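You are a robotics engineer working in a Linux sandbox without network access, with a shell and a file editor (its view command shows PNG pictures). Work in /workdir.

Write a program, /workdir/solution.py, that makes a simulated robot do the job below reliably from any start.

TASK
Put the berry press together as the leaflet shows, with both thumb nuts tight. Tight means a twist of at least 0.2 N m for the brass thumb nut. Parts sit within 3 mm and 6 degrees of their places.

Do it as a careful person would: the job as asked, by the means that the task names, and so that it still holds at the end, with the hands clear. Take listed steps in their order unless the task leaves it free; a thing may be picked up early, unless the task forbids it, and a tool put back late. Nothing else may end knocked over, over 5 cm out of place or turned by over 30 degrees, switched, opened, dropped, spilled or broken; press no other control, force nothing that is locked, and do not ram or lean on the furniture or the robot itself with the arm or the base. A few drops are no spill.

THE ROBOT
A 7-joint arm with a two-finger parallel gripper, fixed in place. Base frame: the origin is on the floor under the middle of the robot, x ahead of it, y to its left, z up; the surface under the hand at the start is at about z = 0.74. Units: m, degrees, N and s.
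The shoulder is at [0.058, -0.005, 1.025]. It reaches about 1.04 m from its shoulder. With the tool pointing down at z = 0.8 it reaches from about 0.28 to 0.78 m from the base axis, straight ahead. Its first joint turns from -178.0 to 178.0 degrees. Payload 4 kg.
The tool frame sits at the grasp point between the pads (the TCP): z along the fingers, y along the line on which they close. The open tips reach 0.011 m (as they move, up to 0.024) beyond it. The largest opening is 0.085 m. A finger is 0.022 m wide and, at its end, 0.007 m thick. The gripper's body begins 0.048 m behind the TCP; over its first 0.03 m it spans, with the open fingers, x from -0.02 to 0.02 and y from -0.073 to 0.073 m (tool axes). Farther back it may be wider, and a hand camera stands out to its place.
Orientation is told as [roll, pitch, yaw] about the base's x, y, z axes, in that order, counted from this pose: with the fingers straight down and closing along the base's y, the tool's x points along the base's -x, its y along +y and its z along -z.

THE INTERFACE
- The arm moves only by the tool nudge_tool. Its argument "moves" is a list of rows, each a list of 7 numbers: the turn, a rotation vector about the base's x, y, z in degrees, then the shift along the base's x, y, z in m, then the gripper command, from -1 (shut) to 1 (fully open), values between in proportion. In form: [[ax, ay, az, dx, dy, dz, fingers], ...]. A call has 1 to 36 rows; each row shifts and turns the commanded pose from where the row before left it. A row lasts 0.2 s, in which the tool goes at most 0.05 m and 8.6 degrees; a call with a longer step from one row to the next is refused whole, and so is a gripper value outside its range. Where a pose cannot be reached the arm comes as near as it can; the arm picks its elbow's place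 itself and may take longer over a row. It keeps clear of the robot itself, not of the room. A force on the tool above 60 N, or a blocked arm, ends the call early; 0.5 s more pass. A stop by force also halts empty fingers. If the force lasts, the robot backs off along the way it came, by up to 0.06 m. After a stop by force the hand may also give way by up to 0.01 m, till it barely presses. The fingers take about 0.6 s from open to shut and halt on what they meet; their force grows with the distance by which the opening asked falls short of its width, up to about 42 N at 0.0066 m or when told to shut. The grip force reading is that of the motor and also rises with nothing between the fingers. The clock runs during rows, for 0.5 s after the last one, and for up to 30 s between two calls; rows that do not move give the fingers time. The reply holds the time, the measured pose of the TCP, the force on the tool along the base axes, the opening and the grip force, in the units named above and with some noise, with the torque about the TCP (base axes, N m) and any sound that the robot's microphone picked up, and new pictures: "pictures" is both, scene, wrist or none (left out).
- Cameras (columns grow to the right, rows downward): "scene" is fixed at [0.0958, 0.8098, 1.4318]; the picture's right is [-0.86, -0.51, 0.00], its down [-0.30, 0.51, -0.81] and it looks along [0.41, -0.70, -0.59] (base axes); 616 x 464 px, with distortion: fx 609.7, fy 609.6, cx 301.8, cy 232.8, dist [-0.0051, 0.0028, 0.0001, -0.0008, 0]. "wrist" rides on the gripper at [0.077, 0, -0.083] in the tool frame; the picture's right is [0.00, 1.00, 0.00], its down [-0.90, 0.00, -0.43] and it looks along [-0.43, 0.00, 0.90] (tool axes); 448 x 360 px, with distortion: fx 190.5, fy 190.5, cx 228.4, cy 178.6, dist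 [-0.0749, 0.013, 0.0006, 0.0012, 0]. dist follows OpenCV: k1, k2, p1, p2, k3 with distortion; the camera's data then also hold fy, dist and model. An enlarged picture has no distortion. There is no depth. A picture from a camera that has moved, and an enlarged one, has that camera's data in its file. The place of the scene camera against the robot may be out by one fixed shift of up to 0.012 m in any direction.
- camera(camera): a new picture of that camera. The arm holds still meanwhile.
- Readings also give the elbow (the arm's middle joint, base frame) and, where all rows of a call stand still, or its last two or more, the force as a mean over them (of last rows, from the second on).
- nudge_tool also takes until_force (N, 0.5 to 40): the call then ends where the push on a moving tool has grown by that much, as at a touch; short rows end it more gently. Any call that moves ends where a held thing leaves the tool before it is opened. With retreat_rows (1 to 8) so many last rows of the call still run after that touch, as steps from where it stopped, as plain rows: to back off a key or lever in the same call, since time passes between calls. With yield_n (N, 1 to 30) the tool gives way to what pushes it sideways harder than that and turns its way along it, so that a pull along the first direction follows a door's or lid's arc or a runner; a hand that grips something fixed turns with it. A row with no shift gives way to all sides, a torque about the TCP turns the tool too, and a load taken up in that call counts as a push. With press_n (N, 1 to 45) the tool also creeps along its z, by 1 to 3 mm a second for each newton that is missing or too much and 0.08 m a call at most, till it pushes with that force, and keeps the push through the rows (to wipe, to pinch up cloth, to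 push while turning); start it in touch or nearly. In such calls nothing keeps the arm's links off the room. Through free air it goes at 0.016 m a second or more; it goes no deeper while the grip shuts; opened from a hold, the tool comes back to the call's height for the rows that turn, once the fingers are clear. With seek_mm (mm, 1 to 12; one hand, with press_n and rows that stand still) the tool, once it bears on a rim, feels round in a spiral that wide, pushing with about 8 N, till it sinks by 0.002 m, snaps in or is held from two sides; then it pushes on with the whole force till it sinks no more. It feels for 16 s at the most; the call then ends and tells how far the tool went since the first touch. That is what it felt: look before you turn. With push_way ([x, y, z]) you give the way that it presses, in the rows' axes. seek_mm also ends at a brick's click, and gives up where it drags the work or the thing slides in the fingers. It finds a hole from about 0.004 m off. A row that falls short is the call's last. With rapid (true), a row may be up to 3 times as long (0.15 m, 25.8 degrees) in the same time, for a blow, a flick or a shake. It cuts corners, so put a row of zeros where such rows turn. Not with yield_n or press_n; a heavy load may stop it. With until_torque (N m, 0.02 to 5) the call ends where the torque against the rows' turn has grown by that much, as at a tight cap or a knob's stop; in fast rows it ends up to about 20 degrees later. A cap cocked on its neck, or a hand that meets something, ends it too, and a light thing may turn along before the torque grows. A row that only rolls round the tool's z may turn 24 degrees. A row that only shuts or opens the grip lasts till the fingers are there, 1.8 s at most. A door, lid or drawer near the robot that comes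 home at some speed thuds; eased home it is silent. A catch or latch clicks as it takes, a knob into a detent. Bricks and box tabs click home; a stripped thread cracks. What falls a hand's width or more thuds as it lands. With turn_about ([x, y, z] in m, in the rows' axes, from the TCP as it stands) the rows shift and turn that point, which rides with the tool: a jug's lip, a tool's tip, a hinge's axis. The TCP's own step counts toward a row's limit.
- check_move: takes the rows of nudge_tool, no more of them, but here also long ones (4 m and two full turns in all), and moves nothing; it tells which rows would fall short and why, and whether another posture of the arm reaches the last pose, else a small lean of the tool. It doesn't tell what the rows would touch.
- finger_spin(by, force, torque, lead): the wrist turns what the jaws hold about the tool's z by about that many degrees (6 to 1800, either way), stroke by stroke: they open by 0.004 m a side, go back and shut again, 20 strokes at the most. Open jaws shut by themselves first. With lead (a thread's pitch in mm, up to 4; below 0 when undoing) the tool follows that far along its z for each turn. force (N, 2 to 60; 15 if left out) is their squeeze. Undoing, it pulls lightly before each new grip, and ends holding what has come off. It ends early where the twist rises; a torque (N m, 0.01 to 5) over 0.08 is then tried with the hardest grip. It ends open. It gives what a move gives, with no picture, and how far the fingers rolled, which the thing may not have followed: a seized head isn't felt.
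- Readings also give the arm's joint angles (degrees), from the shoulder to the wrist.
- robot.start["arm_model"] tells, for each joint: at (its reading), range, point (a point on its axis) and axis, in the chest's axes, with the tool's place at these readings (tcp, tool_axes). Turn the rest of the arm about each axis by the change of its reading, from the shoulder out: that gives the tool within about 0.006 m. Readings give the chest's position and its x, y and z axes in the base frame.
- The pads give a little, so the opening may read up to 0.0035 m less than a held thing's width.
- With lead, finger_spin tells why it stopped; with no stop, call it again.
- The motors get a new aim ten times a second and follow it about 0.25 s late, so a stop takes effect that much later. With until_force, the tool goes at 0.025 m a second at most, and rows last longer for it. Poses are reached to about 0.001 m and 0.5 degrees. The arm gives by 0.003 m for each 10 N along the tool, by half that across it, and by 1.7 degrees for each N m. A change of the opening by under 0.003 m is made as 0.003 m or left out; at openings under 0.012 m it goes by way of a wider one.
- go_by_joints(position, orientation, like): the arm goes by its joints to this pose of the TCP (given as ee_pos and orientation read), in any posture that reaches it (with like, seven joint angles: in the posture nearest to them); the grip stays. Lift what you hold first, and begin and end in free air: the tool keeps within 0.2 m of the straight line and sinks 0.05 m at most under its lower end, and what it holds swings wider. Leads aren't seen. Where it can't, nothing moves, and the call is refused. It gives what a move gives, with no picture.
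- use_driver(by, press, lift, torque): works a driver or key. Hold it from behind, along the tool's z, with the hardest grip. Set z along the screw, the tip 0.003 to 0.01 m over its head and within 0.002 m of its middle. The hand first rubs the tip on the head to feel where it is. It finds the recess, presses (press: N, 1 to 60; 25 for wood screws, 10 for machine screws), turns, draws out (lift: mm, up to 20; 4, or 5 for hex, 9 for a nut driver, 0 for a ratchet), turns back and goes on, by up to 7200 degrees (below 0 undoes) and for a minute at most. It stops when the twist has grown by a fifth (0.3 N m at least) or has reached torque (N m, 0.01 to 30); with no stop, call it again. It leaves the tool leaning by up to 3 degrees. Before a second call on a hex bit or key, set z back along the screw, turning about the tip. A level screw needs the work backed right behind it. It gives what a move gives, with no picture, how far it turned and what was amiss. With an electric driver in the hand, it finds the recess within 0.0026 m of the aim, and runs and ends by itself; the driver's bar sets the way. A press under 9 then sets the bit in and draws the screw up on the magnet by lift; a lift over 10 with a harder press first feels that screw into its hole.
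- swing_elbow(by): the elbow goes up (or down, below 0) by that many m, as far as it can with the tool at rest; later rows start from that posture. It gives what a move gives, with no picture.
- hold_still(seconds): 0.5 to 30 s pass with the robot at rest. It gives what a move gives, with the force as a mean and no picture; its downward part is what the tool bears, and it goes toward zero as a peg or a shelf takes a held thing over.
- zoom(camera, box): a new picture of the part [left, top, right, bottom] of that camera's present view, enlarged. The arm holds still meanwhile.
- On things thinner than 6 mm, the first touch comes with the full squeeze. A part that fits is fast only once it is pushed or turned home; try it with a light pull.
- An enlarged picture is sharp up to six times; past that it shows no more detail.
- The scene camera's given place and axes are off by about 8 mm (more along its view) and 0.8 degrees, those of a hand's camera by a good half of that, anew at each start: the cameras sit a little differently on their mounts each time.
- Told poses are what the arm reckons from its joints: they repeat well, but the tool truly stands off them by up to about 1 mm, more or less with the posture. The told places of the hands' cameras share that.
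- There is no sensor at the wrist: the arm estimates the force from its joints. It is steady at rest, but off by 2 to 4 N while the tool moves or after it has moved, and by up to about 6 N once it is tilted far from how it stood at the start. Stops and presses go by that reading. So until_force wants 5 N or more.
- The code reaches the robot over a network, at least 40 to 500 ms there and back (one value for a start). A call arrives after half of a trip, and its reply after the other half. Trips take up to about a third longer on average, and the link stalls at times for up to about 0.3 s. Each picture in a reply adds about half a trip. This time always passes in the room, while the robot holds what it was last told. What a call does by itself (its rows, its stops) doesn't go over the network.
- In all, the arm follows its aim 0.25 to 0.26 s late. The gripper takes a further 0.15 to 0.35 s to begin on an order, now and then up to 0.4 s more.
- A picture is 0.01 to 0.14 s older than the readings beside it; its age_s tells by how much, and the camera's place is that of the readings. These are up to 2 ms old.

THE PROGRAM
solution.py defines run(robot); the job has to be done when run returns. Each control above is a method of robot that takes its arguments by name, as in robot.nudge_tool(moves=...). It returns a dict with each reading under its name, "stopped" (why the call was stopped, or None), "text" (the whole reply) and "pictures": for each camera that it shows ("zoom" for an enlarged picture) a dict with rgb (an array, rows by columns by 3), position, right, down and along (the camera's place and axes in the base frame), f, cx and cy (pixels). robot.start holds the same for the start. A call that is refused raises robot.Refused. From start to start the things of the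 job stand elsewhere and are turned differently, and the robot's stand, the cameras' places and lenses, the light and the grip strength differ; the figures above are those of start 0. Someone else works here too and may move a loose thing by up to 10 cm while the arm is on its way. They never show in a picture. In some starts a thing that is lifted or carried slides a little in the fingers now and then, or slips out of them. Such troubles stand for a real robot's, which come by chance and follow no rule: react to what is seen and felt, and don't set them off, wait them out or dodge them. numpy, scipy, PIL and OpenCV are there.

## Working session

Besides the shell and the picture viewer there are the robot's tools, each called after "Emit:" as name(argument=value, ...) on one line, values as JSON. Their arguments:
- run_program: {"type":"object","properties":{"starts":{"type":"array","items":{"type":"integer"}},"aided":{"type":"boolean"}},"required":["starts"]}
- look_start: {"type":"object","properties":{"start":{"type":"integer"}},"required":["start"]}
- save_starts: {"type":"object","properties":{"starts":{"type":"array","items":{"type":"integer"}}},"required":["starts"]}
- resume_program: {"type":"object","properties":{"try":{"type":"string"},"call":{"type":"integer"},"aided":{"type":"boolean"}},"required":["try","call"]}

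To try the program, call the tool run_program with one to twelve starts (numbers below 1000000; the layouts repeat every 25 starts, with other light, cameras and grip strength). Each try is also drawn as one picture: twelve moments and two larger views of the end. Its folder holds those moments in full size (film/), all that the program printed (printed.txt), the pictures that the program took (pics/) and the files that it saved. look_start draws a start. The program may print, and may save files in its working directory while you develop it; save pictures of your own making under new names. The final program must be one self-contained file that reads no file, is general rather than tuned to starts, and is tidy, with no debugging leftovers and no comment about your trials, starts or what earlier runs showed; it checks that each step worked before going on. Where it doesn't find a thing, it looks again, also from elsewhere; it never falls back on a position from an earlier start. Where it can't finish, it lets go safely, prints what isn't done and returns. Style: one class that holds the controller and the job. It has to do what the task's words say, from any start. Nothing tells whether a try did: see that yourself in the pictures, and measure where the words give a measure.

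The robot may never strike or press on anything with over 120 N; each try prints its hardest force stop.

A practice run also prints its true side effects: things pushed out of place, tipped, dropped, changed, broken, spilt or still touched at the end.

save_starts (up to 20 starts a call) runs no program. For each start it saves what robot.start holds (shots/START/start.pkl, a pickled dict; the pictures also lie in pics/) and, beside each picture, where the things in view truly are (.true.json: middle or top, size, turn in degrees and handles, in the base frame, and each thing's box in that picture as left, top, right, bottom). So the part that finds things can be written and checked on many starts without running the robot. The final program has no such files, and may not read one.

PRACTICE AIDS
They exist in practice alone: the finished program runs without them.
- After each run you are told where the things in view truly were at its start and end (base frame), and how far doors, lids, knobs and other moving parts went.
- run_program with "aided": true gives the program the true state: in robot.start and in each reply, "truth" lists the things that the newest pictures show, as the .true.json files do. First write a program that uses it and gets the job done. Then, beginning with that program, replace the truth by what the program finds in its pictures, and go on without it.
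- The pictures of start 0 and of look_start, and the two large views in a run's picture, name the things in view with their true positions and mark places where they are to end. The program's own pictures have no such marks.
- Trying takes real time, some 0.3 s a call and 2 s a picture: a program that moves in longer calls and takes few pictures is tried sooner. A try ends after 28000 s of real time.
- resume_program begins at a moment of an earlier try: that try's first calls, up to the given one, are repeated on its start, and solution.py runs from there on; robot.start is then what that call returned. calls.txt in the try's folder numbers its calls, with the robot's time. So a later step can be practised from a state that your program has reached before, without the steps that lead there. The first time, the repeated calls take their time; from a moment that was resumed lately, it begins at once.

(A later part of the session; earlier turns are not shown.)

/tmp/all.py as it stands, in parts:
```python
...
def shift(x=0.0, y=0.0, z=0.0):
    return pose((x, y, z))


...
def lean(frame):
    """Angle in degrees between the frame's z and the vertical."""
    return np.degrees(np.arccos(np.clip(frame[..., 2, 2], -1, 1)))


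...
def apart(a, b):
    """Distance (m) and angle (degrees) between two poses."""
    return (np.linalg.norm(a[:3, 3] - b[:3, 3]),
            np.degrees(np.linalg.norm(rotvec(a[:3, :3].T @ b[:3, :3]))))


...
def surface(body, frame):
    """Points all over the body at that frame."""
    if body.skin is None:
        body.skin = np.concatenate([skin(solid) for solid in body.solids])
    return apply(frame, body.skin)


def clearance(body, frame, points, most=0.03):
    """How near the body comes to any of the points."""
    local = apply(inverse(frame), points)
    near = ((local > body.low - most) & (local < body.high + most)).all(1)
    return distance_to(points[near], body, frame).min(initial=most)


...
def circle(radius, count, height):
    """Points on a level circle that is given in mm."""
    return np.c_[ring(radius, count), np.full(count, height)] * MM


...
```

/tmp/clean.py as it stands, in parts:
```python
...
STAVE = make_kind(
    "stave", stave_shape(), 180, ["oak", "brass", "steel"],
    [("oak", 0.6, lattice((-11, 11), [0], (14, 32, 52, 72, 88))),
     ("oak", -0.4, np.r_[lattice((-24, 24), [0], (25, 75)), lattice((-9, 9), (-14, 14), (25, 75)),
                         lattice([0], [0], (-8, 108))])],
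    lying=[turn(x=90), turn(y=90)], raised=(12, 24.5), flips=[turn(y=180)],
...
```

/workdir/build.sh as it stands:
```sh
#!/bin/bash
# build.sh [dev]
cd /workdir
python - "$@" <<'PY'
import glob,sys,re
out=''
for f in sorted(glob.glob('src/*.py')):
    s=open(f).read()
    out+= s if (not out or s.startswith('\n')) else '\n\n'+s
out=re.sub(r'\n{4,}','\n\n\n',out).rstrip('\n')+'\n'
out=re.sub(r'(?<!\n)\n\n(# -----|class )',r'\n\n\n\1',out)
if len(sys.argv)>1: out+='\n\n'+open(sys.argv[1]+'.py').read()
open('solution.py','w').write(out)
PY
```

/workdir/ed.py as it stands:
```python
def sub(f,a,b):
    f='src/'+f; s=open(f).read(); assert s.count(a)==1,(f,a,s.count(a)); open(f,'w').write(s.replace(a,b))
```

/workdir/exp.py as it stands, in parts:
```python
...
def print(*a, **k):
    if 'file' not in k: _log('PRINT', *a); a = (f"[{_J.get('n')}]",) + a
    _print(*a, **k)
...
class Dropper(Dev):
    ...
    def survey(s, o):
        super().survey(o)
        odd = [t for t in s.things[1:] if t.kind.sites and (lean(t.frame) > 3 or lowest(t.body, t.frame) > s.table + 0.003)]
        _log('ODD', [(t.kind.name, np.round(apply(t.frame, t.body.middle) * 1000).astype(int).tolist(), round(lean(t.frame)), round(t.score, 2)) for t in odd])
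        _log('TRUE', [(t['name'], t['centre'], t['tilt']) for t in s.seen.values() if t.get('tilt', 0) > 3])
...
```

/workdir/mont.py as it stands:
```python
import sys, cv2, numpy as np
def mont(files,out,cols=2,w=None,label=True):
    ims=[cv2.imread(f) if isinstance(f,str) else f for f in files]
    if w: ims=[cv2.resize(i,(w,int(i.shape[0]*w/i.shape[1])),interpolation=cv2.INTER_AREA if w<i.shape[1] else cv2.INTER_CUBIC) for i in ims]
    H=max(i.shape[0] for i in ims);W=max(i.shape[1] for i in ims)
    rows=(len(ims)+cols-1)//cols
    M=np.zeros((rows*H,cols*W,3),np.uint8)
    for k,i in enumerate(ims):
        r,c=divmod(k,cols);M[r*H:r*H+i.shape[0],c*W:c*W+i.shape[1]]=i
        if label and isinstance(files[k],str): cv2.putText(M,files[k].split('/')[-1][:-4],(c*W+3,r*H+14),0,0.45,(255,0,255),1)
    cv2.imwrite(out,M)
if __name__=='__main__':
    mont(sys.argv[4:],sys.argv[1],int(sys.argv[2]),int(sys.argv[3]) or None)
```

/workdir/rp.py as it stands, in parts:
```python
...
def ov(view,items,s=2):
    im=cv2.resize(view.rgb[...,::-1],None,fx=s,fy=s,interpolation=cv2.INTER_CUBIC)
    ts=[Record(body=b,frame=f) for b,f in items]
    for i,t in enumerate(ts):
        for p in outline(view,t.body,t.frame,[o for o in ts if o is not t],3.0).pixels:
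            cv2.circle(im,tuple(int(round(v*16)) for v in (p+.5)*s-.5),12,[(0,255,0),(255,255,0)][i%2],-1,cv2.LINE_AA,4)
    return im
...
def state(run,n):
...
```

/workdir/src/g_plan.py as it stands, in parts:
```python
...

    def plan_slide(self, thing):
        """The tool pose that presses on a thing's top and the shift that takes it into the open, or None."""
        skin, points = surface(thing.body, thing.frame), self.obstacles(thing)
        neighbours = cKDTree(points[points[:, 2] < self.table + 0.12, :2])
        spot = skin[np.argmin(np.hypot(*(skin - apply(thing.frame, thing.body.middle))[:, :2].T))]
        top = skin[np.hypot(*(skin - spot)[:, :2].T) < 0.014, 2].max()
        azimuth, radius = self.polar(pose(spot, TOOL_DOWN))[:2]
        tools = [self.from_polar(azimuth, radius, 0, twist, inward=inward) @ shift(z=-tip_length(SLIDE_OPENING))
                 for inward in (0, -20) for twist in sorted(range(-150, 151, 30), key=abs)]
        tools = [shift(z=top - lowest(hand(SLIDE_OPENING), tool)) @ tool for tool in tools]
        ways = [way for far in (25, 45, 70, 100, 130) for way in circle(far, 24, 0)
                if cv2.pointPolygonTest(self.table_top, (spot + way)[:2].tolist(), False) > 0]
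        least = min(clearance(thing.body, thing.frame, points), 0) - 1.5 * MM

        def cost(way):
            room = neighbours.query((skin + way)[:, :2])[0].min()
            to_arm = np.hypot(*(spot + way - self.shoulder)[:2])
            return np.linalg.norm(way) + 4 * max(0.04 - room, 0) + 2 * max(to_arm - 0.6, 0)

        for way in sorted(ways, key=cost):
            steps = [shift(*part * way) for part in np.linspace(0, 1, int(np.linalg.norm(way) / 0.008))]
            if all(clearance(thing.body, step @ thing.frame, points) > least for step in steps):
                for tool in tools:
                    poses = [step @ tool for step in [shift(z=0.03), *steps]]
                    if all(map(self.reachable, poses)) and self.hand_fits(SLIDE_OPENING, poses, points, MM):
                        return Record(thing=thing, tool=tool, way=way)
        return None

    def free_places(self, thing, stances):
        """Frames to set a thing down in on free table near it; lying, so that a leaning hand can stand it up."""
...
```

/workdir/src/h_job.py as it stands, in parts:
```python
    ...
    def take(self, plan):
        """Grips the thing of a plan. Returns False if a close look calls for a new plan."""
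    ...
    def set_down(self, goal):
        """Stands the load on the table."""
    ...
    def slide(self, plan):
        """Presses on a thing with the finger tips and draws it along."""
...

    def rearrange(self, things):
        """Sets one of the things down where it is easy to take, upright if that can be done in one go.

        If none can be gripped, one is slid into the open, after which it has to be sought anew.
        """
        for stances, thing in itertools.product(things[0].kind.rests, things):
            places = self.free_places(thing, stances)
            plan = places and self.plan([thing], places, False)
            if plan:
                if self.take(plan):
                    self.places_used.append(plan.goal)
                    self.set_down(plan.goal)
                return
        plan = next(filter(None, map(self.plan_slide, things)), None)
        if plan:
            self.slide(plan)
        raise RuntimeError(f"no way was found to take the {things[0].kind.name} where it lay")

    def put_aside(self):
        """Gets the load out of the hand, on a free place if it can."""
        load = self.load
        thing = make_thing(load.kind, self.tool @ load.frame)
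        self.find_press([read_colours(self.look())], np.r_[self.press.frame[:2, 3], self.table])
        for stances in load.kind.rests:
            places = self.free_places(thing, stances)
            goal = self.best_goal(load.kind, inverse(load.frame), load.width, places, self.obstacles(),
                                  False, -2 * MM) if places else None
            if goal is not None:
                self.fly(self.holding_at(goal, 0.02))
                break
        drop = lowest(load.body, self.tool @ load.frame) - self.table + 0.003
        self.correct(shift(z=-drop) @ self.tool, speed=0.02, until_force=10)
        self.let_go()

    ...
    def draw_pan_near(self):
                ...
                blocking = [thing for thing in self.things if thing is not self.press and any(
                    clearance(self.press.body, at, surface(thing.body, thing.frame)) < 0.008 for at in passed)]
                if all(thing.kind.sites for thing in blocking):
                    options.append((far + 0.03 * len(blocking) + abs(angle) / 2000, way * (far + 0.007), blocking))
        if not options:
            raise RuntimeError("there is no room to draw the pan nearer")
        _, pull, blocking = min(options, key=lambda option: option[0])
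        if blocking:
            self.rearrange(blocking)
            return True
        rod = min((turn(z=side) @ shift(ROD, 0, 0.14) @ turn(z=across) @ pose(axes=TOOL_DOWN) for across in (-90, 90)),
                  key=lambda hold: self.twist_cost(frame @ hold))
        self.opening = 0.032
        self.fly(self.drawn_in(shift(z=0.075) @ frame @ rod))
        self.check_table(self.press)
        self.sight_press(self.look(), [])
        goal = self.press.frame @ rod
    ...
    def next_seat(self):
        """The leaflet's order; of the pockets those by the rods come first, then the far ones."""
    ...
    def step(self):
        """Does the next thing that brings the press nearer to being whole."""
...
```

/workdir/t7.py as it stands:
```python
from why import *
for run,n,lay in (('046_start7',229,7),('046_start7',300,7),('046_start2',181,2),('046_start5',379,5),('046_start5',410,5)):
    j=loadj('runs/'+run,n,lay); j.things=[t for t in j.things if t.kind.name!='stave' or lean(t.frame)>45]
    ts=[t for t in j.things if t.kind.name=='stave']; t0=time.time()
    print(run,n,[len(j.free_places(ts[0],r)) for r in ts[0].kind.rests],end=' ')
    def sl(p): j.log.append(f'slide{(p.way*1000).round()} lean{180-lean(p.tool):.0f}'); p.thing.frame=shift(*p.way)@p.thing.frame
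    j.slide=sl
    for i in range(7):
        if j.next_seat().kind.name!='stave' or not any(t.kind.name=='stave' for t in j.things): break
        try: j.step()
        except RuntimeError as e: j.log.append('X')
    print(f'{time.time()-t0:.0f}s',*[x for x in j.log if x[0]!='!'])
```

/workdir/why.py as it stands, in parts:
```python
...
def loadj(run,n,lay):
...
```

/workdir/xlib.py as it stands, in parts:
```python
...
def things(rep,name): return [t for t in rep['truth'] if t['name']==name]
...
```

```bash
cd /workdir; sed -i 's/round(t.score, 2)) for t in odd/round(float(t.score), 2)) for t in odd/' drop.py; cat dev.py drop.py > exp.py; ./build.sh exp; python -c "import solution"; cat > dsum.sh <<'E'
#!/bin/bash
# dsum.sh RUNDIR : short summary of a drop-stress run
grep -E "DROP|ODD|TRUE|slide|PRINT|passed i" $1/log.txt | grep -v "ODD \[\]\|TRUE \[\]\|Setback: DROP" | sed -E 's/ t=[0-9]+ r=[0-9]+//; s/oak //g' | cut -c1-170 | awk '!seen[substr($0,index($0," "))]++' | tail -${2:-12}
E
chmod +x dsum.sh
```

```text
(no output)
```

Emit:
run_program(starts=[7,12,16,20], aided=true)

```text
start 7: the program ran to its end; ended at 1422 s after 616 calls; force stops 0; side effects: none; picture: runs/047_start7/film.png
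truly, at the start (base frame, m): press pan middle [0.61, 0.024, 0.824], turned -90.0 degrees; oak stave middle [0.63, 0.351, 0.79], turned 125.0 degrees; oak stave middle [0.471, 0.209, 0.79], turned -4.0 degrees; oak stave middle [0.49, -0.015, 0.79], turned -43.0 degrees; oak stave middle [0.443, -0.067, 0.79], turned -178.0 degrees; oak stave middle [0.608, 0.43, 0.79], turned -160.0 degrees; oak stave middle [0.444, 0.387, 0.79], turned -6.0 degrees; oak stave middle [0.553, 0.402, 0.79], turned -177.0 degrees; oak stave middle [0.758, 0.079, 0.79], turned -151.0 degrees; steel hoop middle [0.56, -0.184, 0.748], turned -93.0 degrees; wooden plunger middle [0.695, 0.215, 0.791], turned -119.0 degrees; crossbar middle [0.612, -0.345, 0.769], turned 161.0 degrees; brass thumb nut middle [0.44, -0.228, 0.747], turned 66.0 degrees; brass thumb nut middle [0.574, -0.432, 0.747], turned 65.0 degrees; stave stand middle [0.55, 0.279, 0.752], turned -90.0 degrees
truly, at the end (base frame, m): press pan middle [0.61, 0.024, 0.824], turned -90.0 degrees; oak stave middle [0.582, -0.013, 0.804], turned -45.0 degrees; oak stave middle [0.657, 0.062, 0.804], turned -45.0 degrees; oak stave middle [0.62, 0.077, 0.804], turned 0.0 degrees; oak stave middle [0.673, 0.024, 0.804], turned -90.0 degrees; oak stave middle [0.629, 0.226, 0.747], turned -14.0 degrees; oak stave middle [0.658, -0.014, 0.804], turned -135.0 degrees; oak stave middle [0.582, 0.061, 0.804], turned -135.0 degrees; oak stave middle [0.62, -0.029, 0.804], turned 180.0 degrees; steel hoop middle [0.56, -0.184, 0.748], turned -93.0 degrees; wooden plunger middle [0.695, 0.215, 0.791], turned -119.0 degrees; crossbar middle [0.612, -0.345, 0.769], turned 161.0 degrees; brass thumb nut middle [0.44, -0.228,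 0.747], turned 66.0 degrees; brass thumb nut middle [0.574, -0.432, 0.747], turned 65.0 degrees; stave stand middle [0.55, 0.279, 0.752], turned -90.0 degrees
[106] Setback: DROP stave.
[138] Setback: DROP stave.
[170] Setback: DROP stave.
[242] Setback: the stave slipped out of the fingers.
[274] Setback: the stave slipped out of the fingers.
[359] Setback: the stave slipped out of the fingers.
[419] Setback: no way was found to take the stave where it lay.
[447] Setback: no way was found to take the stave where it lay.
[475] Setback: no way was found to take the stave where it lay.
[503] Setback: no way was found to take the stave where it lay.
[531] Setback: no way was found to take the stave where it lay.
[559] Setback: no way was found to take the stave where it lay.
[587] Setback: no way was found to take the stave where it lay.
[615] Setback: no way was found to take the stave where it lay.
[616] Not fitted: stave, hoop, plunger, crossbar, nut, nut.

start 12: the program ran to its end; ended at 1326 s after 414 calls; force stops 0; side effects: none; picture: runs/047_start12/film.png
truly, at the start (base frame, m): press pan middle [0.61, 0.024, 0.824], turned -90.0 degrees; oak stave middle [0.475, 0.44, 0.79], turned 102.0 degrees; oak stave middle [0.635, 0.417, 0.79], turned -56.0 degrees; oak stave middle [0.614, 0.199, 0.79], turned -85.0 degrees; oak stave middle [0.459, 0.177, 0.79], turned 147.0 degrees; oak stave middle [0.641, 0.352, 0.79], turned 145.0 degrees; oak stave middle [0.445, 0.123, 0.79], turned 118.0 degrees; oak stave middle [0.558, 0.429, 0.79], turned -55.0 degrees; oak stave middle [0.738, -0.084, 0.79], turned 127.0 degrees; steel hoop middle [0.443, -0.2, 0.748], turned 53.0 degrees; wooden plunger middle [0.724, 0.251, 0.791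], turned -59.0 degrees; crossbar middle [0.689, -0.344, 0.769], turned 95.0 degrees; brass thumb nut middle [0.416, -0.38, 0.747], turned -43.0 degrees; brass thumb nut middle [0.599, -0.346, 0.747], turned -5.0 degrees; stave stand middle [0.519, 0.28, 0.752], turned -108.0 degrees; press leaflet middle [0.885, -0.037, 0.873], turned -90.0 degrees
truly, at the end (base frame, m): press pan middle [0.61, 0.024, 0.824], turned -90.0 degrees; oak stave middle [0.582, 0.061, 0.804], turned 45.0 degrees; oak stave middle [0.567, 0.024, 0.804], turned 90.0 degrees; oak stave middle [0.62, 0.077, 0.804], turned 0.0 degrees; oak stave middle [0.657, 0.062, 0.804], turned 135.0 degrees; oak stave middle [0.658, -0.013, 0.804], turned -135.0 degrees; oak stave middle [0.62, -0.029, 0.804], turned 0.0 degrees; oak stave middle [0.582, -0.013, 0.804], turned 135.0 degrees; oak stave middle [0.673, 0.024, 0.804], turned -90.0 degrees; steel hoop middle [0.62, 0.025, 0.844], turned 90.0 degrees; wooden plunger middle [0.621, 0.025, 0.829], turned -77.0 degrees; crossbar middle [0.62, 0.024, 0.915], turned -90.0 degrees; brass thumb nut middle [0.62, -0.068, 0.907], turned -10.0 degrees; brass thumb nut middle [0.62, 0.116, 0.907], turned 38.0 degrees; press leaflet middle [0.885, -0.037, 0.873], turned -90.0 degrees
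[55] Setback: DROP stave.
[168] Setback: DROP stave.
[214] Setback: DROP stave.
[294] Setback: DROP crossbar.
[368] Setback: DROP nut.
[414] The press is together and both nuts are tight.

start 16: the program ran to its end; ended at 1317 s after 470 calls; force stops 0; side effects: none; picture: runs/047_start16/film.png
truly, at the start (base frame, m): press pan middle [0.475, -0.107, 0.824], turned 61.0 degrees; oak stave middle [0.459, 0.308, 0.79], turned -144.0 degrees; oak stave middle [0.64, 0.247, 0.79], turned 144.0 degrees; oak stave middle [0.486, 0.174, 0.79], turned 80.0 degrees; oak stave middle [0.491, 0.058, 0.79], turned 17.0 degrees; oak stave middle [0.598, 0.31, 0.79], turned -96.0 degrees; oak stave middle [0.419, 0.229, 0.747], turned 95.0 degrees; oak stave middle [0.464, 0.1, 0.79], turned -4.0 degrees; oak stave middle [0.438, 0.174, 0.79], turned 126.0 degrees; steel hoop middle [0.45, -0.353, 0.748], turned 75.0 degrees; wooden plunger middle [0.691, 0.013, 0.791], turned -164.0 degrees; crossbar middle [0.775, -0.455, 0.769], turned -168.0 degrees; brass thumb nut middle [0.714, -0.221, 0.747], turned 159.0 degrees; brass thumb nut middle [0.691, -0.349, 0.747], turned -146.0 degrees; stave stand middle [0.55, 0.179, 0.752], turned -90.0 degrees
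truly, at the end (base frame, m): press pan middle [0.475, -0.107, 0.824], turned 61.0 degrees; oak stave middle [0.441, -0.149, 0.804], turned 151.0 degrees; oak stave middle [0.513, -0.128, 0.804], turned -119.0 degrees; oak stave middle [0.492, -0.056, 0.804], turned 151.0 degrees; oak stave middle [0.452, -0.052, 0.804], turned -164.0 degrees; oak stave middle [0.517, -0.087, 0.804], turned 106.0 degrees; oak stave middle [0.416, -0.117, 0.804], turned 106.0 degrees; oak stave middle [0.42, -0.077, 0.804], turned 61.0 degrees; oak stave middle [0.481, -0.154, 0.804], turned -164.0 degrees; steel hoop middle [0.467, -0.103, 0.844], turned 61.0 degrees; wooden plunger middle [0.467, -0.103, 0.829], turned -169.0 degrees; crossbar middle [0.466, -0.103, 0.915], turned -119.0 degrees; brass thumb nut middle [0.511, -0.022, 0.907], turned 167.0 degrees; brass thumb nut middle [0.422, -0.183, 0.907], turned -161.0 degrees
[55] Setback: DROP stave.
[83] Setback: DROP stave.
[111] Setback: DROP stave.
[321] Setback: DROP hoop.
[424] Setback: DROP nut.
[470] The press is together and both nuts are tight.

start 20: the program ran to its end; ended at 1337 s after 483 calls; force stops 0; side effects: none; picture: runs/047_start20/film.png
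truly, at the start (base frame, m): press pan middle [0.682, 0.187, 0.824], turned -84.0 degrees; oak stave middle [0.454, 0.192, 0.79], turned -69.0 degrees; oak stave middle [0.466, 0.572, 0.79], turned -31.0 degrees; oak stave middle [0.42, 0.137, 0.79], turned -168.0 degrees; oak stave middle [0.594, 0.579, 0.79], turned 21.0 degrees; oak stave middle [0.39, 0.467, 0.747], turned -58.0 degrees; oak stave middle [0.564, 0.596, 0.747], turned 153.0 degrees; oak stave middle [0.539, 0.169, 0.79], turned -76.0 degrees; oak stave middle [0.487, 0.268, 0.79], turned -77.0 degrees; steel hoop middle [0.512, -0.064, 0.748], turned -76.0 degrees; wooden plunger middle [0.711, 0.414, 0.791], turned 160.0 degrees; crossbar middle [0.655, -0.087, 0.769], turned 84.0 degrees; brass thumb nut middle [0.76, -0.162, 0.747], turned -109.0 degrees; brass thumb nut middle [0.408, -0.181, 0.747], turned -106.0 degrees; stave stand middle [0.511, 0.42, 0.752], turned -89.0 degrees
truly, at the end (base frame, m): press pan middle [0.682, 0.187, 0.824], turned -84.0 degrees; oak stave middle [0.726, 0.229, 0.804], turned 141.0 degrees; oak stave middle [0.658, 0.147, 0.804], turned 141.0 degrees; oak stave middle [0.744, 0.193, 0.804], turned -84.0 degrees; oak stave middle [0.733, 0.154, 0.804], turned 51.0 degrees; oak stave middle [0.651, 0.221, 0.804], turned 51.0 degrees; oak stave middle [0.639, 0.183, 0.804], turned 96.0 degrees; oak stave middle [0.687, 0.241, 0.804], turned 6.0 degrees; oak stave middle [0.698, 0.135, 0.804], turned 6.0 degrees; steel hoop middle [0.693, 0.188, 0.844], turned -84.0 degrees; wooden plunger middle [0.693, 0.187, 0.829], turned 161.0 degrees; crossbar middle [0.692, 0.187, 0.915], turned -84.0 degrees; brass thumb nut middle [0.683, 0.279, 0.907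], turned -95.0 degrees; brass thumb nut middle [0.701, 0.096, 0.907], turned -69.0 degrees; press leaflet middle [0.916, 0.185, 0.873], turned -92.0 degrees
[55] Setback: DROP stave.
[100] Setback: DROP stave.
[170] Setback: DROP stave.
[332] Setback: DROP hoop.
[412] Setback: DROP nut.
[483] The press is together and both nuts are tight.
```

```bash
cd /workdir; ./dsum.sh runs/047_start7 7; sed -n '/^\[41[0-9]/p' runs/047_start7/log.txt | cut -c1-150 | tail -6; cat src/[a-h]*.py > /tmp/clean.py; python - <<'E'
from rp import *
from mont import mont
fs=sorted(glob.glob('runs/047_start7/s04[0-2]*.pkl'))
j,v=state('runs/047_start7',[int(f[-8:-4]) for f in fs if int(f[-8:-4])<419][-1])
cv2.imwrite('/tmp/m.png',ov(v,[(t.body,t.frame) for t in j.things if t.kind is STAVE],2))
E
```

```text
[580] ODD [('stave', [630, 225, 747], 90, 0.6)]
[580] TRUE [('stave', [0.629, 0.226, 0.747], 90)]
[580] slide stave (619.1,176.3,746.8 r[13.4, 120.6, 120.6]) tool (632.3,226.1,778.3 r[176.8, 33.7, 0.0]) way [ -3. -25.   0.]
[608] ODD [('stave', [627, 200, 747], 90, 0.62)]
[608] TRUE [('stave', [0.626, 0.201, 0.747], 90)]
[608] slide stave (615.6,151.6,747.0 r[14.0, 120.2, 120.3]) tool (625.5,202.2,778.5 r[177.3, 30.8, 0.0]) way [ 3. 25.  0.]
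[616] PRINT Not fitted: stave, hoop, plunger, crossbar, nut, nut.
[411 t=956 r=854]    at (0.5,-0.1,-0.1 r[0.0, -0.1, -0.1]) F [-1.4, 3.6, 8.4]
[414 t=959 r=857]    press (-0.0,0.1,0.1 r[0.0, 0.0, 0.0]) 0.69
[414 t=959 r=857]    seated stave (-0.0,-0.3,0.3 r[0.0, -0.0, -0.1]) z 14.2 0.73
[414 t=959 r=862] slide stave (615.2,147.9,751.7 r[-2.0, 111.7, 107.6]) tool (629.5,197.3,787.8 r[163.7, 74.8, 0.0]) way [-15. -20.   0.]
[419 t=978 r=871] PRINT Setback: no way was found to take the stave where it lay.
[419 t=978 r=871] clear_off
```

View /tmp/m.png

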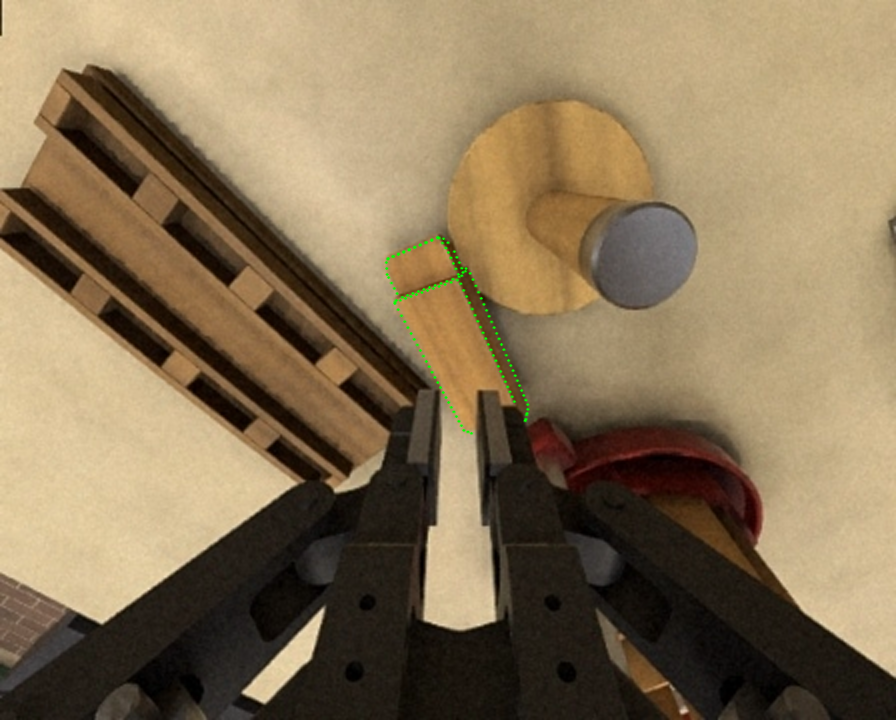

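```bash
cd /workdir; python - <<'E'
from ed import sub
import re
s=open('src/h_job.py').read()
a=s.index('    def rearrange(self, things):'); b=s.index('    def put_aside(self):')
s=s[:a]+'''    def rearrange(self, things):
        """Moves one of the things to where it is easy to take, or else a loose thing that hems them in.

        If none can be gripped, one is slid into the open, after which it has to be sought anew.
        """
        kind = things[0].kind
        skin = np.concatenate([surface(thing.body, thing.frame) for thing in things])
        near = [[other] for other in self.things
                if other.kind.sites and other.kind is not kind and clearance(other.body, other.frame, skin) < 0.025]
        plan = next(filter(None, map(self.plan_parking, [things, *near])), None)
        if plan is None:
            plan = next(filter(None, map(self.plan_slide, things)), None)
            if plan:
                self.places_used.append(plan.thing.frame)
                self.slide(plan)
            raise RuntimeError(f"no way was found to take the {kind.name} where it lay")
        if self.take(plan):
            self.places_used.append(plan.goal)
            self.set_down(plan.goal)

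'''+s[b:]
open('src/h_job.py','w').write(s)
sub('h_job.py','self.rearrange(blocking)','self.rearrange(blocking[:1])')
sub('g_plan.py','''    def plan_slide(self, thing):''','''    def plan_parking(self, things):
        """A way to set one of the things down in the open, upright if that can be done in one go, or None."""
        for stances, thing in itertools.product(things[0].kind.rests, things):
            places = self.free_places(thing, stances)
            plan = places and self.plan([thing], places, False)
            if plan:
                return plan
        return None

    def plan_slide(self, thing):''')
sub('g_plan.py','''for far in (25, 45, 70, 100, 130) for way in circle(far, 24, 0)
                if cv2.pointPolygonTest(self.table_top, (spot + way)[:2].tolist(), False) > 0]''','''for far in (25, 45, 70, 100, 130, 170) for way in circle(far, 36, 0)
                if cv2.pointPolygonTest(self.table_top, (spot + way)[:2].tolist(), False) > 0
                and all(apart(shift(*way) @ thing.frame, used)[0] > 0.04 for used in self.places_used)]''')
sub('g_plan.py','''4 * max(0.04 - room, 0) + 2 * max(to_arm - 0.6, 0)''','''12 * max(0.035 - room, 0) + 2 * max(to_arm - 0.65, 0)''')
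E
cat > t7.py <<'E'
from why import *
for run,n,lay,fix in (('047_start7',415,7,0),('047_start7',415,7,1),('047_start7',581,7,1),('046_start2',181,2,0),('046_start5',379,5,0)):
    j=loadj('runs/'+run,n,lay); j.things=[t for t in j.things if t.kind.name!='stave' or lean(t.frame)>45]; t0=time.time()
    if fix:
        pp=j.plan_parking; j.plan_parking=lambda ts: pp(ts) if ts[0].kind.name=='stave' else None
    print(run,n,end=' ')
    def sl(p): j.log.append(f'slide{(p.way*1000).round()} lean{180-lean(p.tool):.0f}'); p.thing.frame=shift(*p.way)@p.thing.frame
    j.slide=sl
    for i in range(7):
        if j.next_seat().kind.name!='stave' or not any(t.kind.name=='stave' for t in j.things): break
        try: j.step()
        except RuntimeError as e: j.log.append('X')
    print(f'{time.time()-t0:.0f}s',*[x for x in j.log if x[0]!='!'])
E
python t7.py 2>&1 | cut -c1-220; cat dev.py drop.py > exp.py; ./build.sh exp; awk 'length>120' src/*.py
```

```text
047_start7 415 10s pl:w23t0z96 >park0/t0 st:w34t30r12z85g5 >park0/t60 st:w14t0z80
047_start7 415 10s slide[ 44. 164.   0.] lean0 X st:w34t19r19z72 >park90/t0 st:w34t30z85 >park0/t60 st:w14t0z80
047_start7 581 8s slide[ 34. 126.   0.] lean0 X st:w34t0z72 >park90/t0 st:w34t30z85 >park0/t60 st:w14t0z80
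046_start2 181 9s slide[-63. -30.   0.] lean0 X st:w34t0z72 >park90/t0 st:w34t45z76 >park0/t45 st:w14t0z80
046_start5 379 14s slide[ 97. -26.   0.] lean0 X st:w34t40z85 >park0/t45 st:w14t0z86
```

Emit:
run_program(starts=[7,4,15,23], aided=true)

```text
start 7: the program ran to its end; ended at 1400 s after 493 calls; force stops 0; side effects: none; picture: runs/048_start7/film.png
truly, at the start (base frame, m): press pan middle [0.61, 0.024, 0.824], turned -90.0 degrees; oak stave middle [0.63, 0.351, 0.79], turned 125.0 degrees; oak stave middle [0.471, 0.209, 0.79], turned -4.0 degrees; oak stave middle [0.49, -0.015, 0.79], turned -43.0 degrees; oak stave middle [0.443, -0.067, 0.79], turned -178.0 degrees; oak stave middle [0.608, 0.43, 0.79], turned -160.0 degrees; oak stave middle [0.444, 0.387, 0.79], turned -6.0 degrees; oak stave middle [0.553, 0.402, 0.79], turned -177.0 degrees; oak stave middle [0.758, 0.079, 0.79], turned -151.0 degrees; steel hoop middle [0.56, -0.184, 0.748], turned -93.0 degrees; wooden plunger middle [0.695, 0.215, 0.791], turned -119.0 degrees; crossbar middle [0.612, -0.345, 0.769], turned 161.0 degrees; brass thumb nut middle [0.44, -0.228, 0.747], turned 66.0 degrees; brass thumb nut middle [0.574, -0.432, 0.747], turned 65.0 degrees; stave stand middle [0.55, 0.279, 0.752], turned -90.0 degrees
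truly, at the end (base frame, m): press pan middle [0.611, 0.024, 0.824], turned -90.0 degrees; oak stave middle [0.657, -0.014, 0.804], turned -135.0 degrees; oak stave middle [0.583, 0.062, 0.804], turned 45.0 degrees; oak stave middle [0.62, 0.077, 0.804], turned 0.0 degrees; oak stave middle [0.673, 0.024, 0.804], turned -90.0 degrees; oak stave middle [0.583, -0.014, 0.804], turned -45.0 degrees; oak stave middle [0.657, 0.062, 0.804], turned -45.0 degrees; oak stave middle [0.567, 0.024, 0.804], turned 90.0 degrees; oak stave middle [0.62, -0.029, 0.804], turned 180.0 degrees; steel hoop middle [0.62, 0.024, 0.844], turned -90.0 degrees; wooden plunger middle [0.619, 0.024, 0.829], turned -162.0 degrees; crossbar middle [0.62, 0.024, 0.915], turned -90.0 degrees; brass thumb nut middle [0.62, 0.116, 0.907], turned 108.0 degrees; brass thumb nut middle [0.62, -0.068, 0.907], turned 87.0 degrees; press leaflet middle [0.917, -0.103, 0.873], turned -90.0 degrees
[89] Setback: DROP stave.
[117] Setback: DROP stave.
[144] Setback: the stave slipped out of the fingers.
[177] Setback: DROP stave.
[348] Setback: DROP plunger.
[493] The press is together and both nuts are tight.

start 4: the program ran to its end; ended at 1233 s after 410 calls; force stops 0; side effects: none; picture: runs/048_start4/film.png
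truly, at the start (base frame, m): press pan middle [0.595, -0.01, 0.824], turned -96.0 degrees; oak stave middle [0.44, 0.265, 0.79], turned 82.0 degrees; oak stave middle [0.439, 0.019, 0.79], turned 92.0 degrees; oak stave middle [0.44, 0.069, 0.79], turned 119.0 degrees; oak stave middle [0.482, 0.23, 0.79], turned -71.0 degrees; oak stave middle [0.511, 0.387, 0.79], turned -121.0 degrees; oak stave middle [0.619, 0.378, 0.79], turned -63.0 degrees; oak stave middle [0.477, 0.32, 0.79], turned 166.0 degrees; oak stave middle [0.756, -0.065, 0.79], turned 152.0 degrees; steel hoop middle [0.503, -0.283, 0.748], turned -18.0 degrees; wooden plunger middle [0.674, 0.225, 0.791], turned -92.0 degrees; crossbar middle [0.523, -0.511, 0.769], turned 30.0 degrees; brass thumb nut middle [0.439, -0.138, 0.747], turned -120.0 degrees; brass thumb nut middle [0.739, -0.125, 0.747], turned -137.0 degrees; stave stand middle [0.55, 0.229, 0.752], turned -90.0 degrees
truly, at the end (base frame, m): press pan middle [0.595, -0.01, 0.824], turned -96.0 degrees; oak stave middle [0.61, 0.042, 0.804], turned 174.0 degrees; oak stave middle [0.571, 0.03, 0.804], turned 39.0 degrees; oak stave middle [0.638, -0.052, 0.804], turned -141.0 degrees; oak stave middle [0.552, -0.006, 0.804], turned 84.0 degrees; oak stave middle [0.646, 0.022, 0.804], turned 129.0 degrees; oak stave middle [0.563, -0.044, 0.804], turned 129.0 degrees; oak stave middle [0.657, -0.017, 0.804], turned -96.0 degrees; oak stave middle [0.599, -0.063, 0.804], turned -6.0 degrees; steel hoop middle [0.605, -0.011, 0.844], turned 84.0 degrees; wooden plunger middle [0.605, -0.011, 0.829], turned -120.0 degrees; crossbar middle [0.605, -0.01, 0.915], turned 84.0 degrees; brass thumb nut middle [0.595, -0.102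, 0.907], turned -115.0 degrees; brass thumb nut middle [0.614, 0.081, 0.907], turned -132.0 degrees; press leaflet middle [0.92, 0.043, 0.873], turned -98.0 degrees; stave stand middle [0.55, 0.229, 0.752], turned -90.0 degrees
[38] Setback: DROP stave.
[83] Setback: DROP stave.
[129] Setback: DROP stave.
[302] Setback: DROP plunger.
[410] The press is together and both nuts are tight.

start 15: the program ran to its end; ended at 1656 s after 538 calls; force stops 0; side effects: none; picture: runs/048_start15/film.png
truly, at the start (base frame, m): press pan middle [0.624, 0.061, 0.824], turned -89.0 degrees; oak stave middle [0.783, 0.319, 0.79], turned -34.0 degrees; oak stave middle [0.526, 0.474, 0.79], turned -168.0 degrees; oak stave middle [0.586, 0.472, 0.79], turned -89.0 degrees; oak stave middle [0.439, 0.27, 0.79], turned -1.0 degrees; oak stave middle [0.52, 0.15, 0.747], turned 24.0 degrees; oak stave middle [0.589, 0.206, 0.79], turned -164.0 degrees; oak stave middle [0.755, 0.18, 0.79], turned -122.0 degrees; oak stave middle [0.423, 0.337, 0.79], turned -14.0 degrees; steel hoop middle [0.589, -0.159, 0.748], turned 159.0 degrees; wooden plunger middle [0.691, 0.405, 0.791], turned -78.0 degrees; crossbar middle [0.736, -0.26, 0.769], turned -77.0 degrees; brass thumb nut middle [0.428, 0.078, 0.747], turned -134.0 degrees; brass thumb nut middle [0.667, -0.29, 0.747], turned -178.0 degrees; stave stand middle [0.533, 0.323, 0.752], turned -89.0 degrees
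truly, at the end (base frame, m): press pan middle [0.624, 0.061, 0.824], turned -89.0 degrees; oak stave middle [0.671, 0.024, 0.804], turned -134.0 degrees; oak stave middle [0.596, 0.023, 0.804], turned 136.0 degrees; oak stave middle [0.634, 0.008, 0.804], turned 1.0 degrees; oak stave middle [0.58, 0.06, 0.804], turned -89.0 degrees; oak stave middle [0.595, 0.098, 0.804], turned 46.0 degrees; oak stave middle [0.686, 0.062, 0.804], turned -89.0 degrees; oak stave middle [0.67, 0.098, 0.804], turned -45.0 degrees; oak stave middle [0.632, 0.114, 0.804], turned 1.0 degrees; steel hoop middle [0.634, 0.061, 0.844], turned 91.0 degrees; wooden plunger middle [0.634, 0.061, 0.829], turned -120.0 degrees; crossbar middle [0.634, 0.061, 0.915], turned 90.0 degrees; brass thumb nut middle [0.632, 0.153, 0.907], turned -158.0 degrees; brass thumb nut middle [0.634, -0.031, 0.907], turned -160.0 degrees; press leaflet middle [0.906, 0.062, 0.873], turned -88.0 degrees
[38] Setback: DROP stave.
[70] Setback: DROP stave.
[136] Setback: DROP stave.
[217] Setback: the fingers met something on the way to the stave.
[349] Setback: DROP hoop.
[398] Setback: DROP plunger.
[447] Setback: DROP crossbar.
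[538] The press is together and both nuts are tight.

start 23: the program ran to its end; ended at 1697 s after 614 calls; force stops 0; side effects: none; picture: runs/048_start23/film.png
truly, at the start (base frame, m): press pan middle [0.534, 0.066, 0.824], turned 0.0 degrees; oak stave middle [0.788, 0.248, 0.79], turned 76.0 degrees; oak stave middle [0.462, 0.42, 0.79], turned 2.0 degrees; oak stave middle [0.62, 0.418, 0.79], turned -134.0 degrees; oak stave middle [0.616, -0.085, 0.79], turned -122.0 degrees; oak stave middle [0.448, 0.208, 0.79], turned -147.0 degrees; oak stave middle [0.534, 0.423, 0.79], turned -27.0 degrees; oak stave middle [0.735, 0.04, 0.79], turned 165.0 degrees; oak stave middle [0.711, 0.35, 0.79], turned 163.0 degrees; steel hoop middle [0.61, -0.253, 0.748], turned -92.0 degrees; wooden plunger middle [0.67, 0.26, 0.791], turned -119.0 degrees; crossbar middle [0.822, -0.35, 0.769], turned 113.0 degrees; brass thumb nut middle [0.37, -0.406, 0.747], turned 97.0 degrees; brass thumb nut middle [0.747, -0.013, 0.747], turned 107.0 degrees; stave stand middle [0.55, 0.279, 0.752], turned -90.0 degrees
truly, at the end (base frame, m): press pan middle [0.534, 0.066, 0.824], turned 0.0 degrees; oak stave middle [0.496, 0.112, 0.804], turned -135.0 degrees; oak stave middle [0.481, 0.075, 0.804], turned -90.0 degrees; oak stave middle [0.572, 0.038, 0.804], turned -135.0 degrees; oak stave middle [0.587, 0.076, 0.804], turned -90.0 degrees; oak stave middle [0.571, 0.113, 0.804], turned 136.0 degrees; oak stave middle [0.533, 0.128, 0.804], turned 1.0 degrees; oak stave middle [0.497, 0.038, 0.804], turned 136.0 degrees; oak stave middle [0.534, 0.023, 0.804], turned -179.0 degrees; steel hoop middle [0.534, 0.075, 0.844], turned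 0.0 degrees; wooden plunger middle [0.534, 0.076, 0.829], turned -129.0 degrees; crossbar middle [0.534, 0.076, 0.915], turned -180.0 degrees; brass thumb nut middle [0.442, 0.075, 0.907], turned 143.0 degrees; brass thumb nut middle [0.626, 0.076, 0.907], turned 142.0 degrees; stave stand middle [0.55, 0.279, 0.752], turned -90.0 degrees
[89] Setback: DROP stave.
[186] Setback: DROP stave.
[226] Setback: no way was found to take the stave where it lay.
[254] Setback: no way was found to take the stave where it lay.
[282] Setback: no way was found to take the stave where it lay.
[310] Setback: no way was found to take the stave where it lay.
[338] Setback: no way was found to take the stave where it lay.
[395] Setback: DROP hoop.
[457] Setback: DROP crossbar.
[490] Setback: the crossbar has shifted in the fingers.
[568] Setback: DROP nut.
[614] The press is together and both nuts are tight.
```

```bash
cd /workdir; ./dsum.sh runs/048_start23 40 | grep -v "PRINT\|ODD" | head -14; grep -E "^\[2(2[0-6]|[45][0-9]|8[0-2]).*STOP" runs/048_start23/log.txt | cut -c1-140 | head -8; cat src/[a-h]*.py > /tmp/clean.py; python - <<'E'
from rp import *
from mont import mont
fs=[int(f[-8:-4]) for f in sorted(glob.glob('runs/048_start23/s0*.pkl'))]
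ims=[]
for lim in (226,282,338):
    j,v=state('runs/048_start23',[n for n in fs if n<lim][-1]); ims.append(ov(v,[(t.body,t.frame) for t in j.things if t.kind is STAVE],1))
mont(ims,'/tmp/m.png',3)
E
```

```text
[88] DROP stave (698.7,39.8,776.3 r[-0.2, 0.0, 178.4])
[110] TRUE [('stave', [0.761, 0.04, 0.757], 90)]
[185] DROP stave (669.3,-4.6,804.5 r[-3.6, 89.9, 3.8])
[207] TRUE [('stave', [0.695, 0.017, 0.757], 90)]
[219] slide stave (645.5,6.0,756.9 r[-120.6, -13.4, -120.6]) tool (696.0,16.6,798.4 r[180.0, 2.3, 0.0]) way [ -6. -24.   0.]
[247] TRUE [('stave', [0.689, -0.004, 0.757], 90)]
[247] slide stave (640.1,-16.1,756.9 r[-119.6, -15.1, -119.6]) tool (690.2,-4.1,798.4 r[180.0, -0.6, 0.0]) way [ -6. -24.   0.]
[275] TRUE [('stave', [0.684, -0.022, 0.757], 90)]
[275] slide stave (635.1,-34.5,756.9 r[-119.8, -14.8, -119.8]) tool (685.2,-22.7,798.4 r[180.0, -3.3, 0.0]) way [-20. -14.   0.]
[303] TRUE [('stave', [0.665, -0.036, 0.757], 90)]
[303] slide stave (616.3,-47.8,756.9 r[-119.9, -14.6, -119.9]) tool (666.5,-36.2,798.4 r[179.9, -5.4, 0.0]) way [-23.  11.   0.]
[331] TRUE [('stave', [0.643, -0.026, 0.757], 90)]
[331] slide stave (594.3,-38.0,756.9 r[-119.8, -14.8, -119.8]) tool (644.5,-26.1,798.4 r[180.0, -4.0, 0.0]) way [-18. -18.   0.]
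[359] TRUE [('stave', [0.627, -0.042, 0.757], 90)]
[223 t=476 r=439]    nudge_tool STOP stopped in row 11: the force on the tool changed F [0.7, -0.5, 2.1] T [0.03, 0.1, 0.03] w 0.012 z 0.798
[251 t=539 r=498]    nudge_tool STOP stopped in row 11: the force on the tool changed F [0.5, -0.7, 1.3] T [0.05, 0.17, -0.06] w 0.0123 z 0.
```

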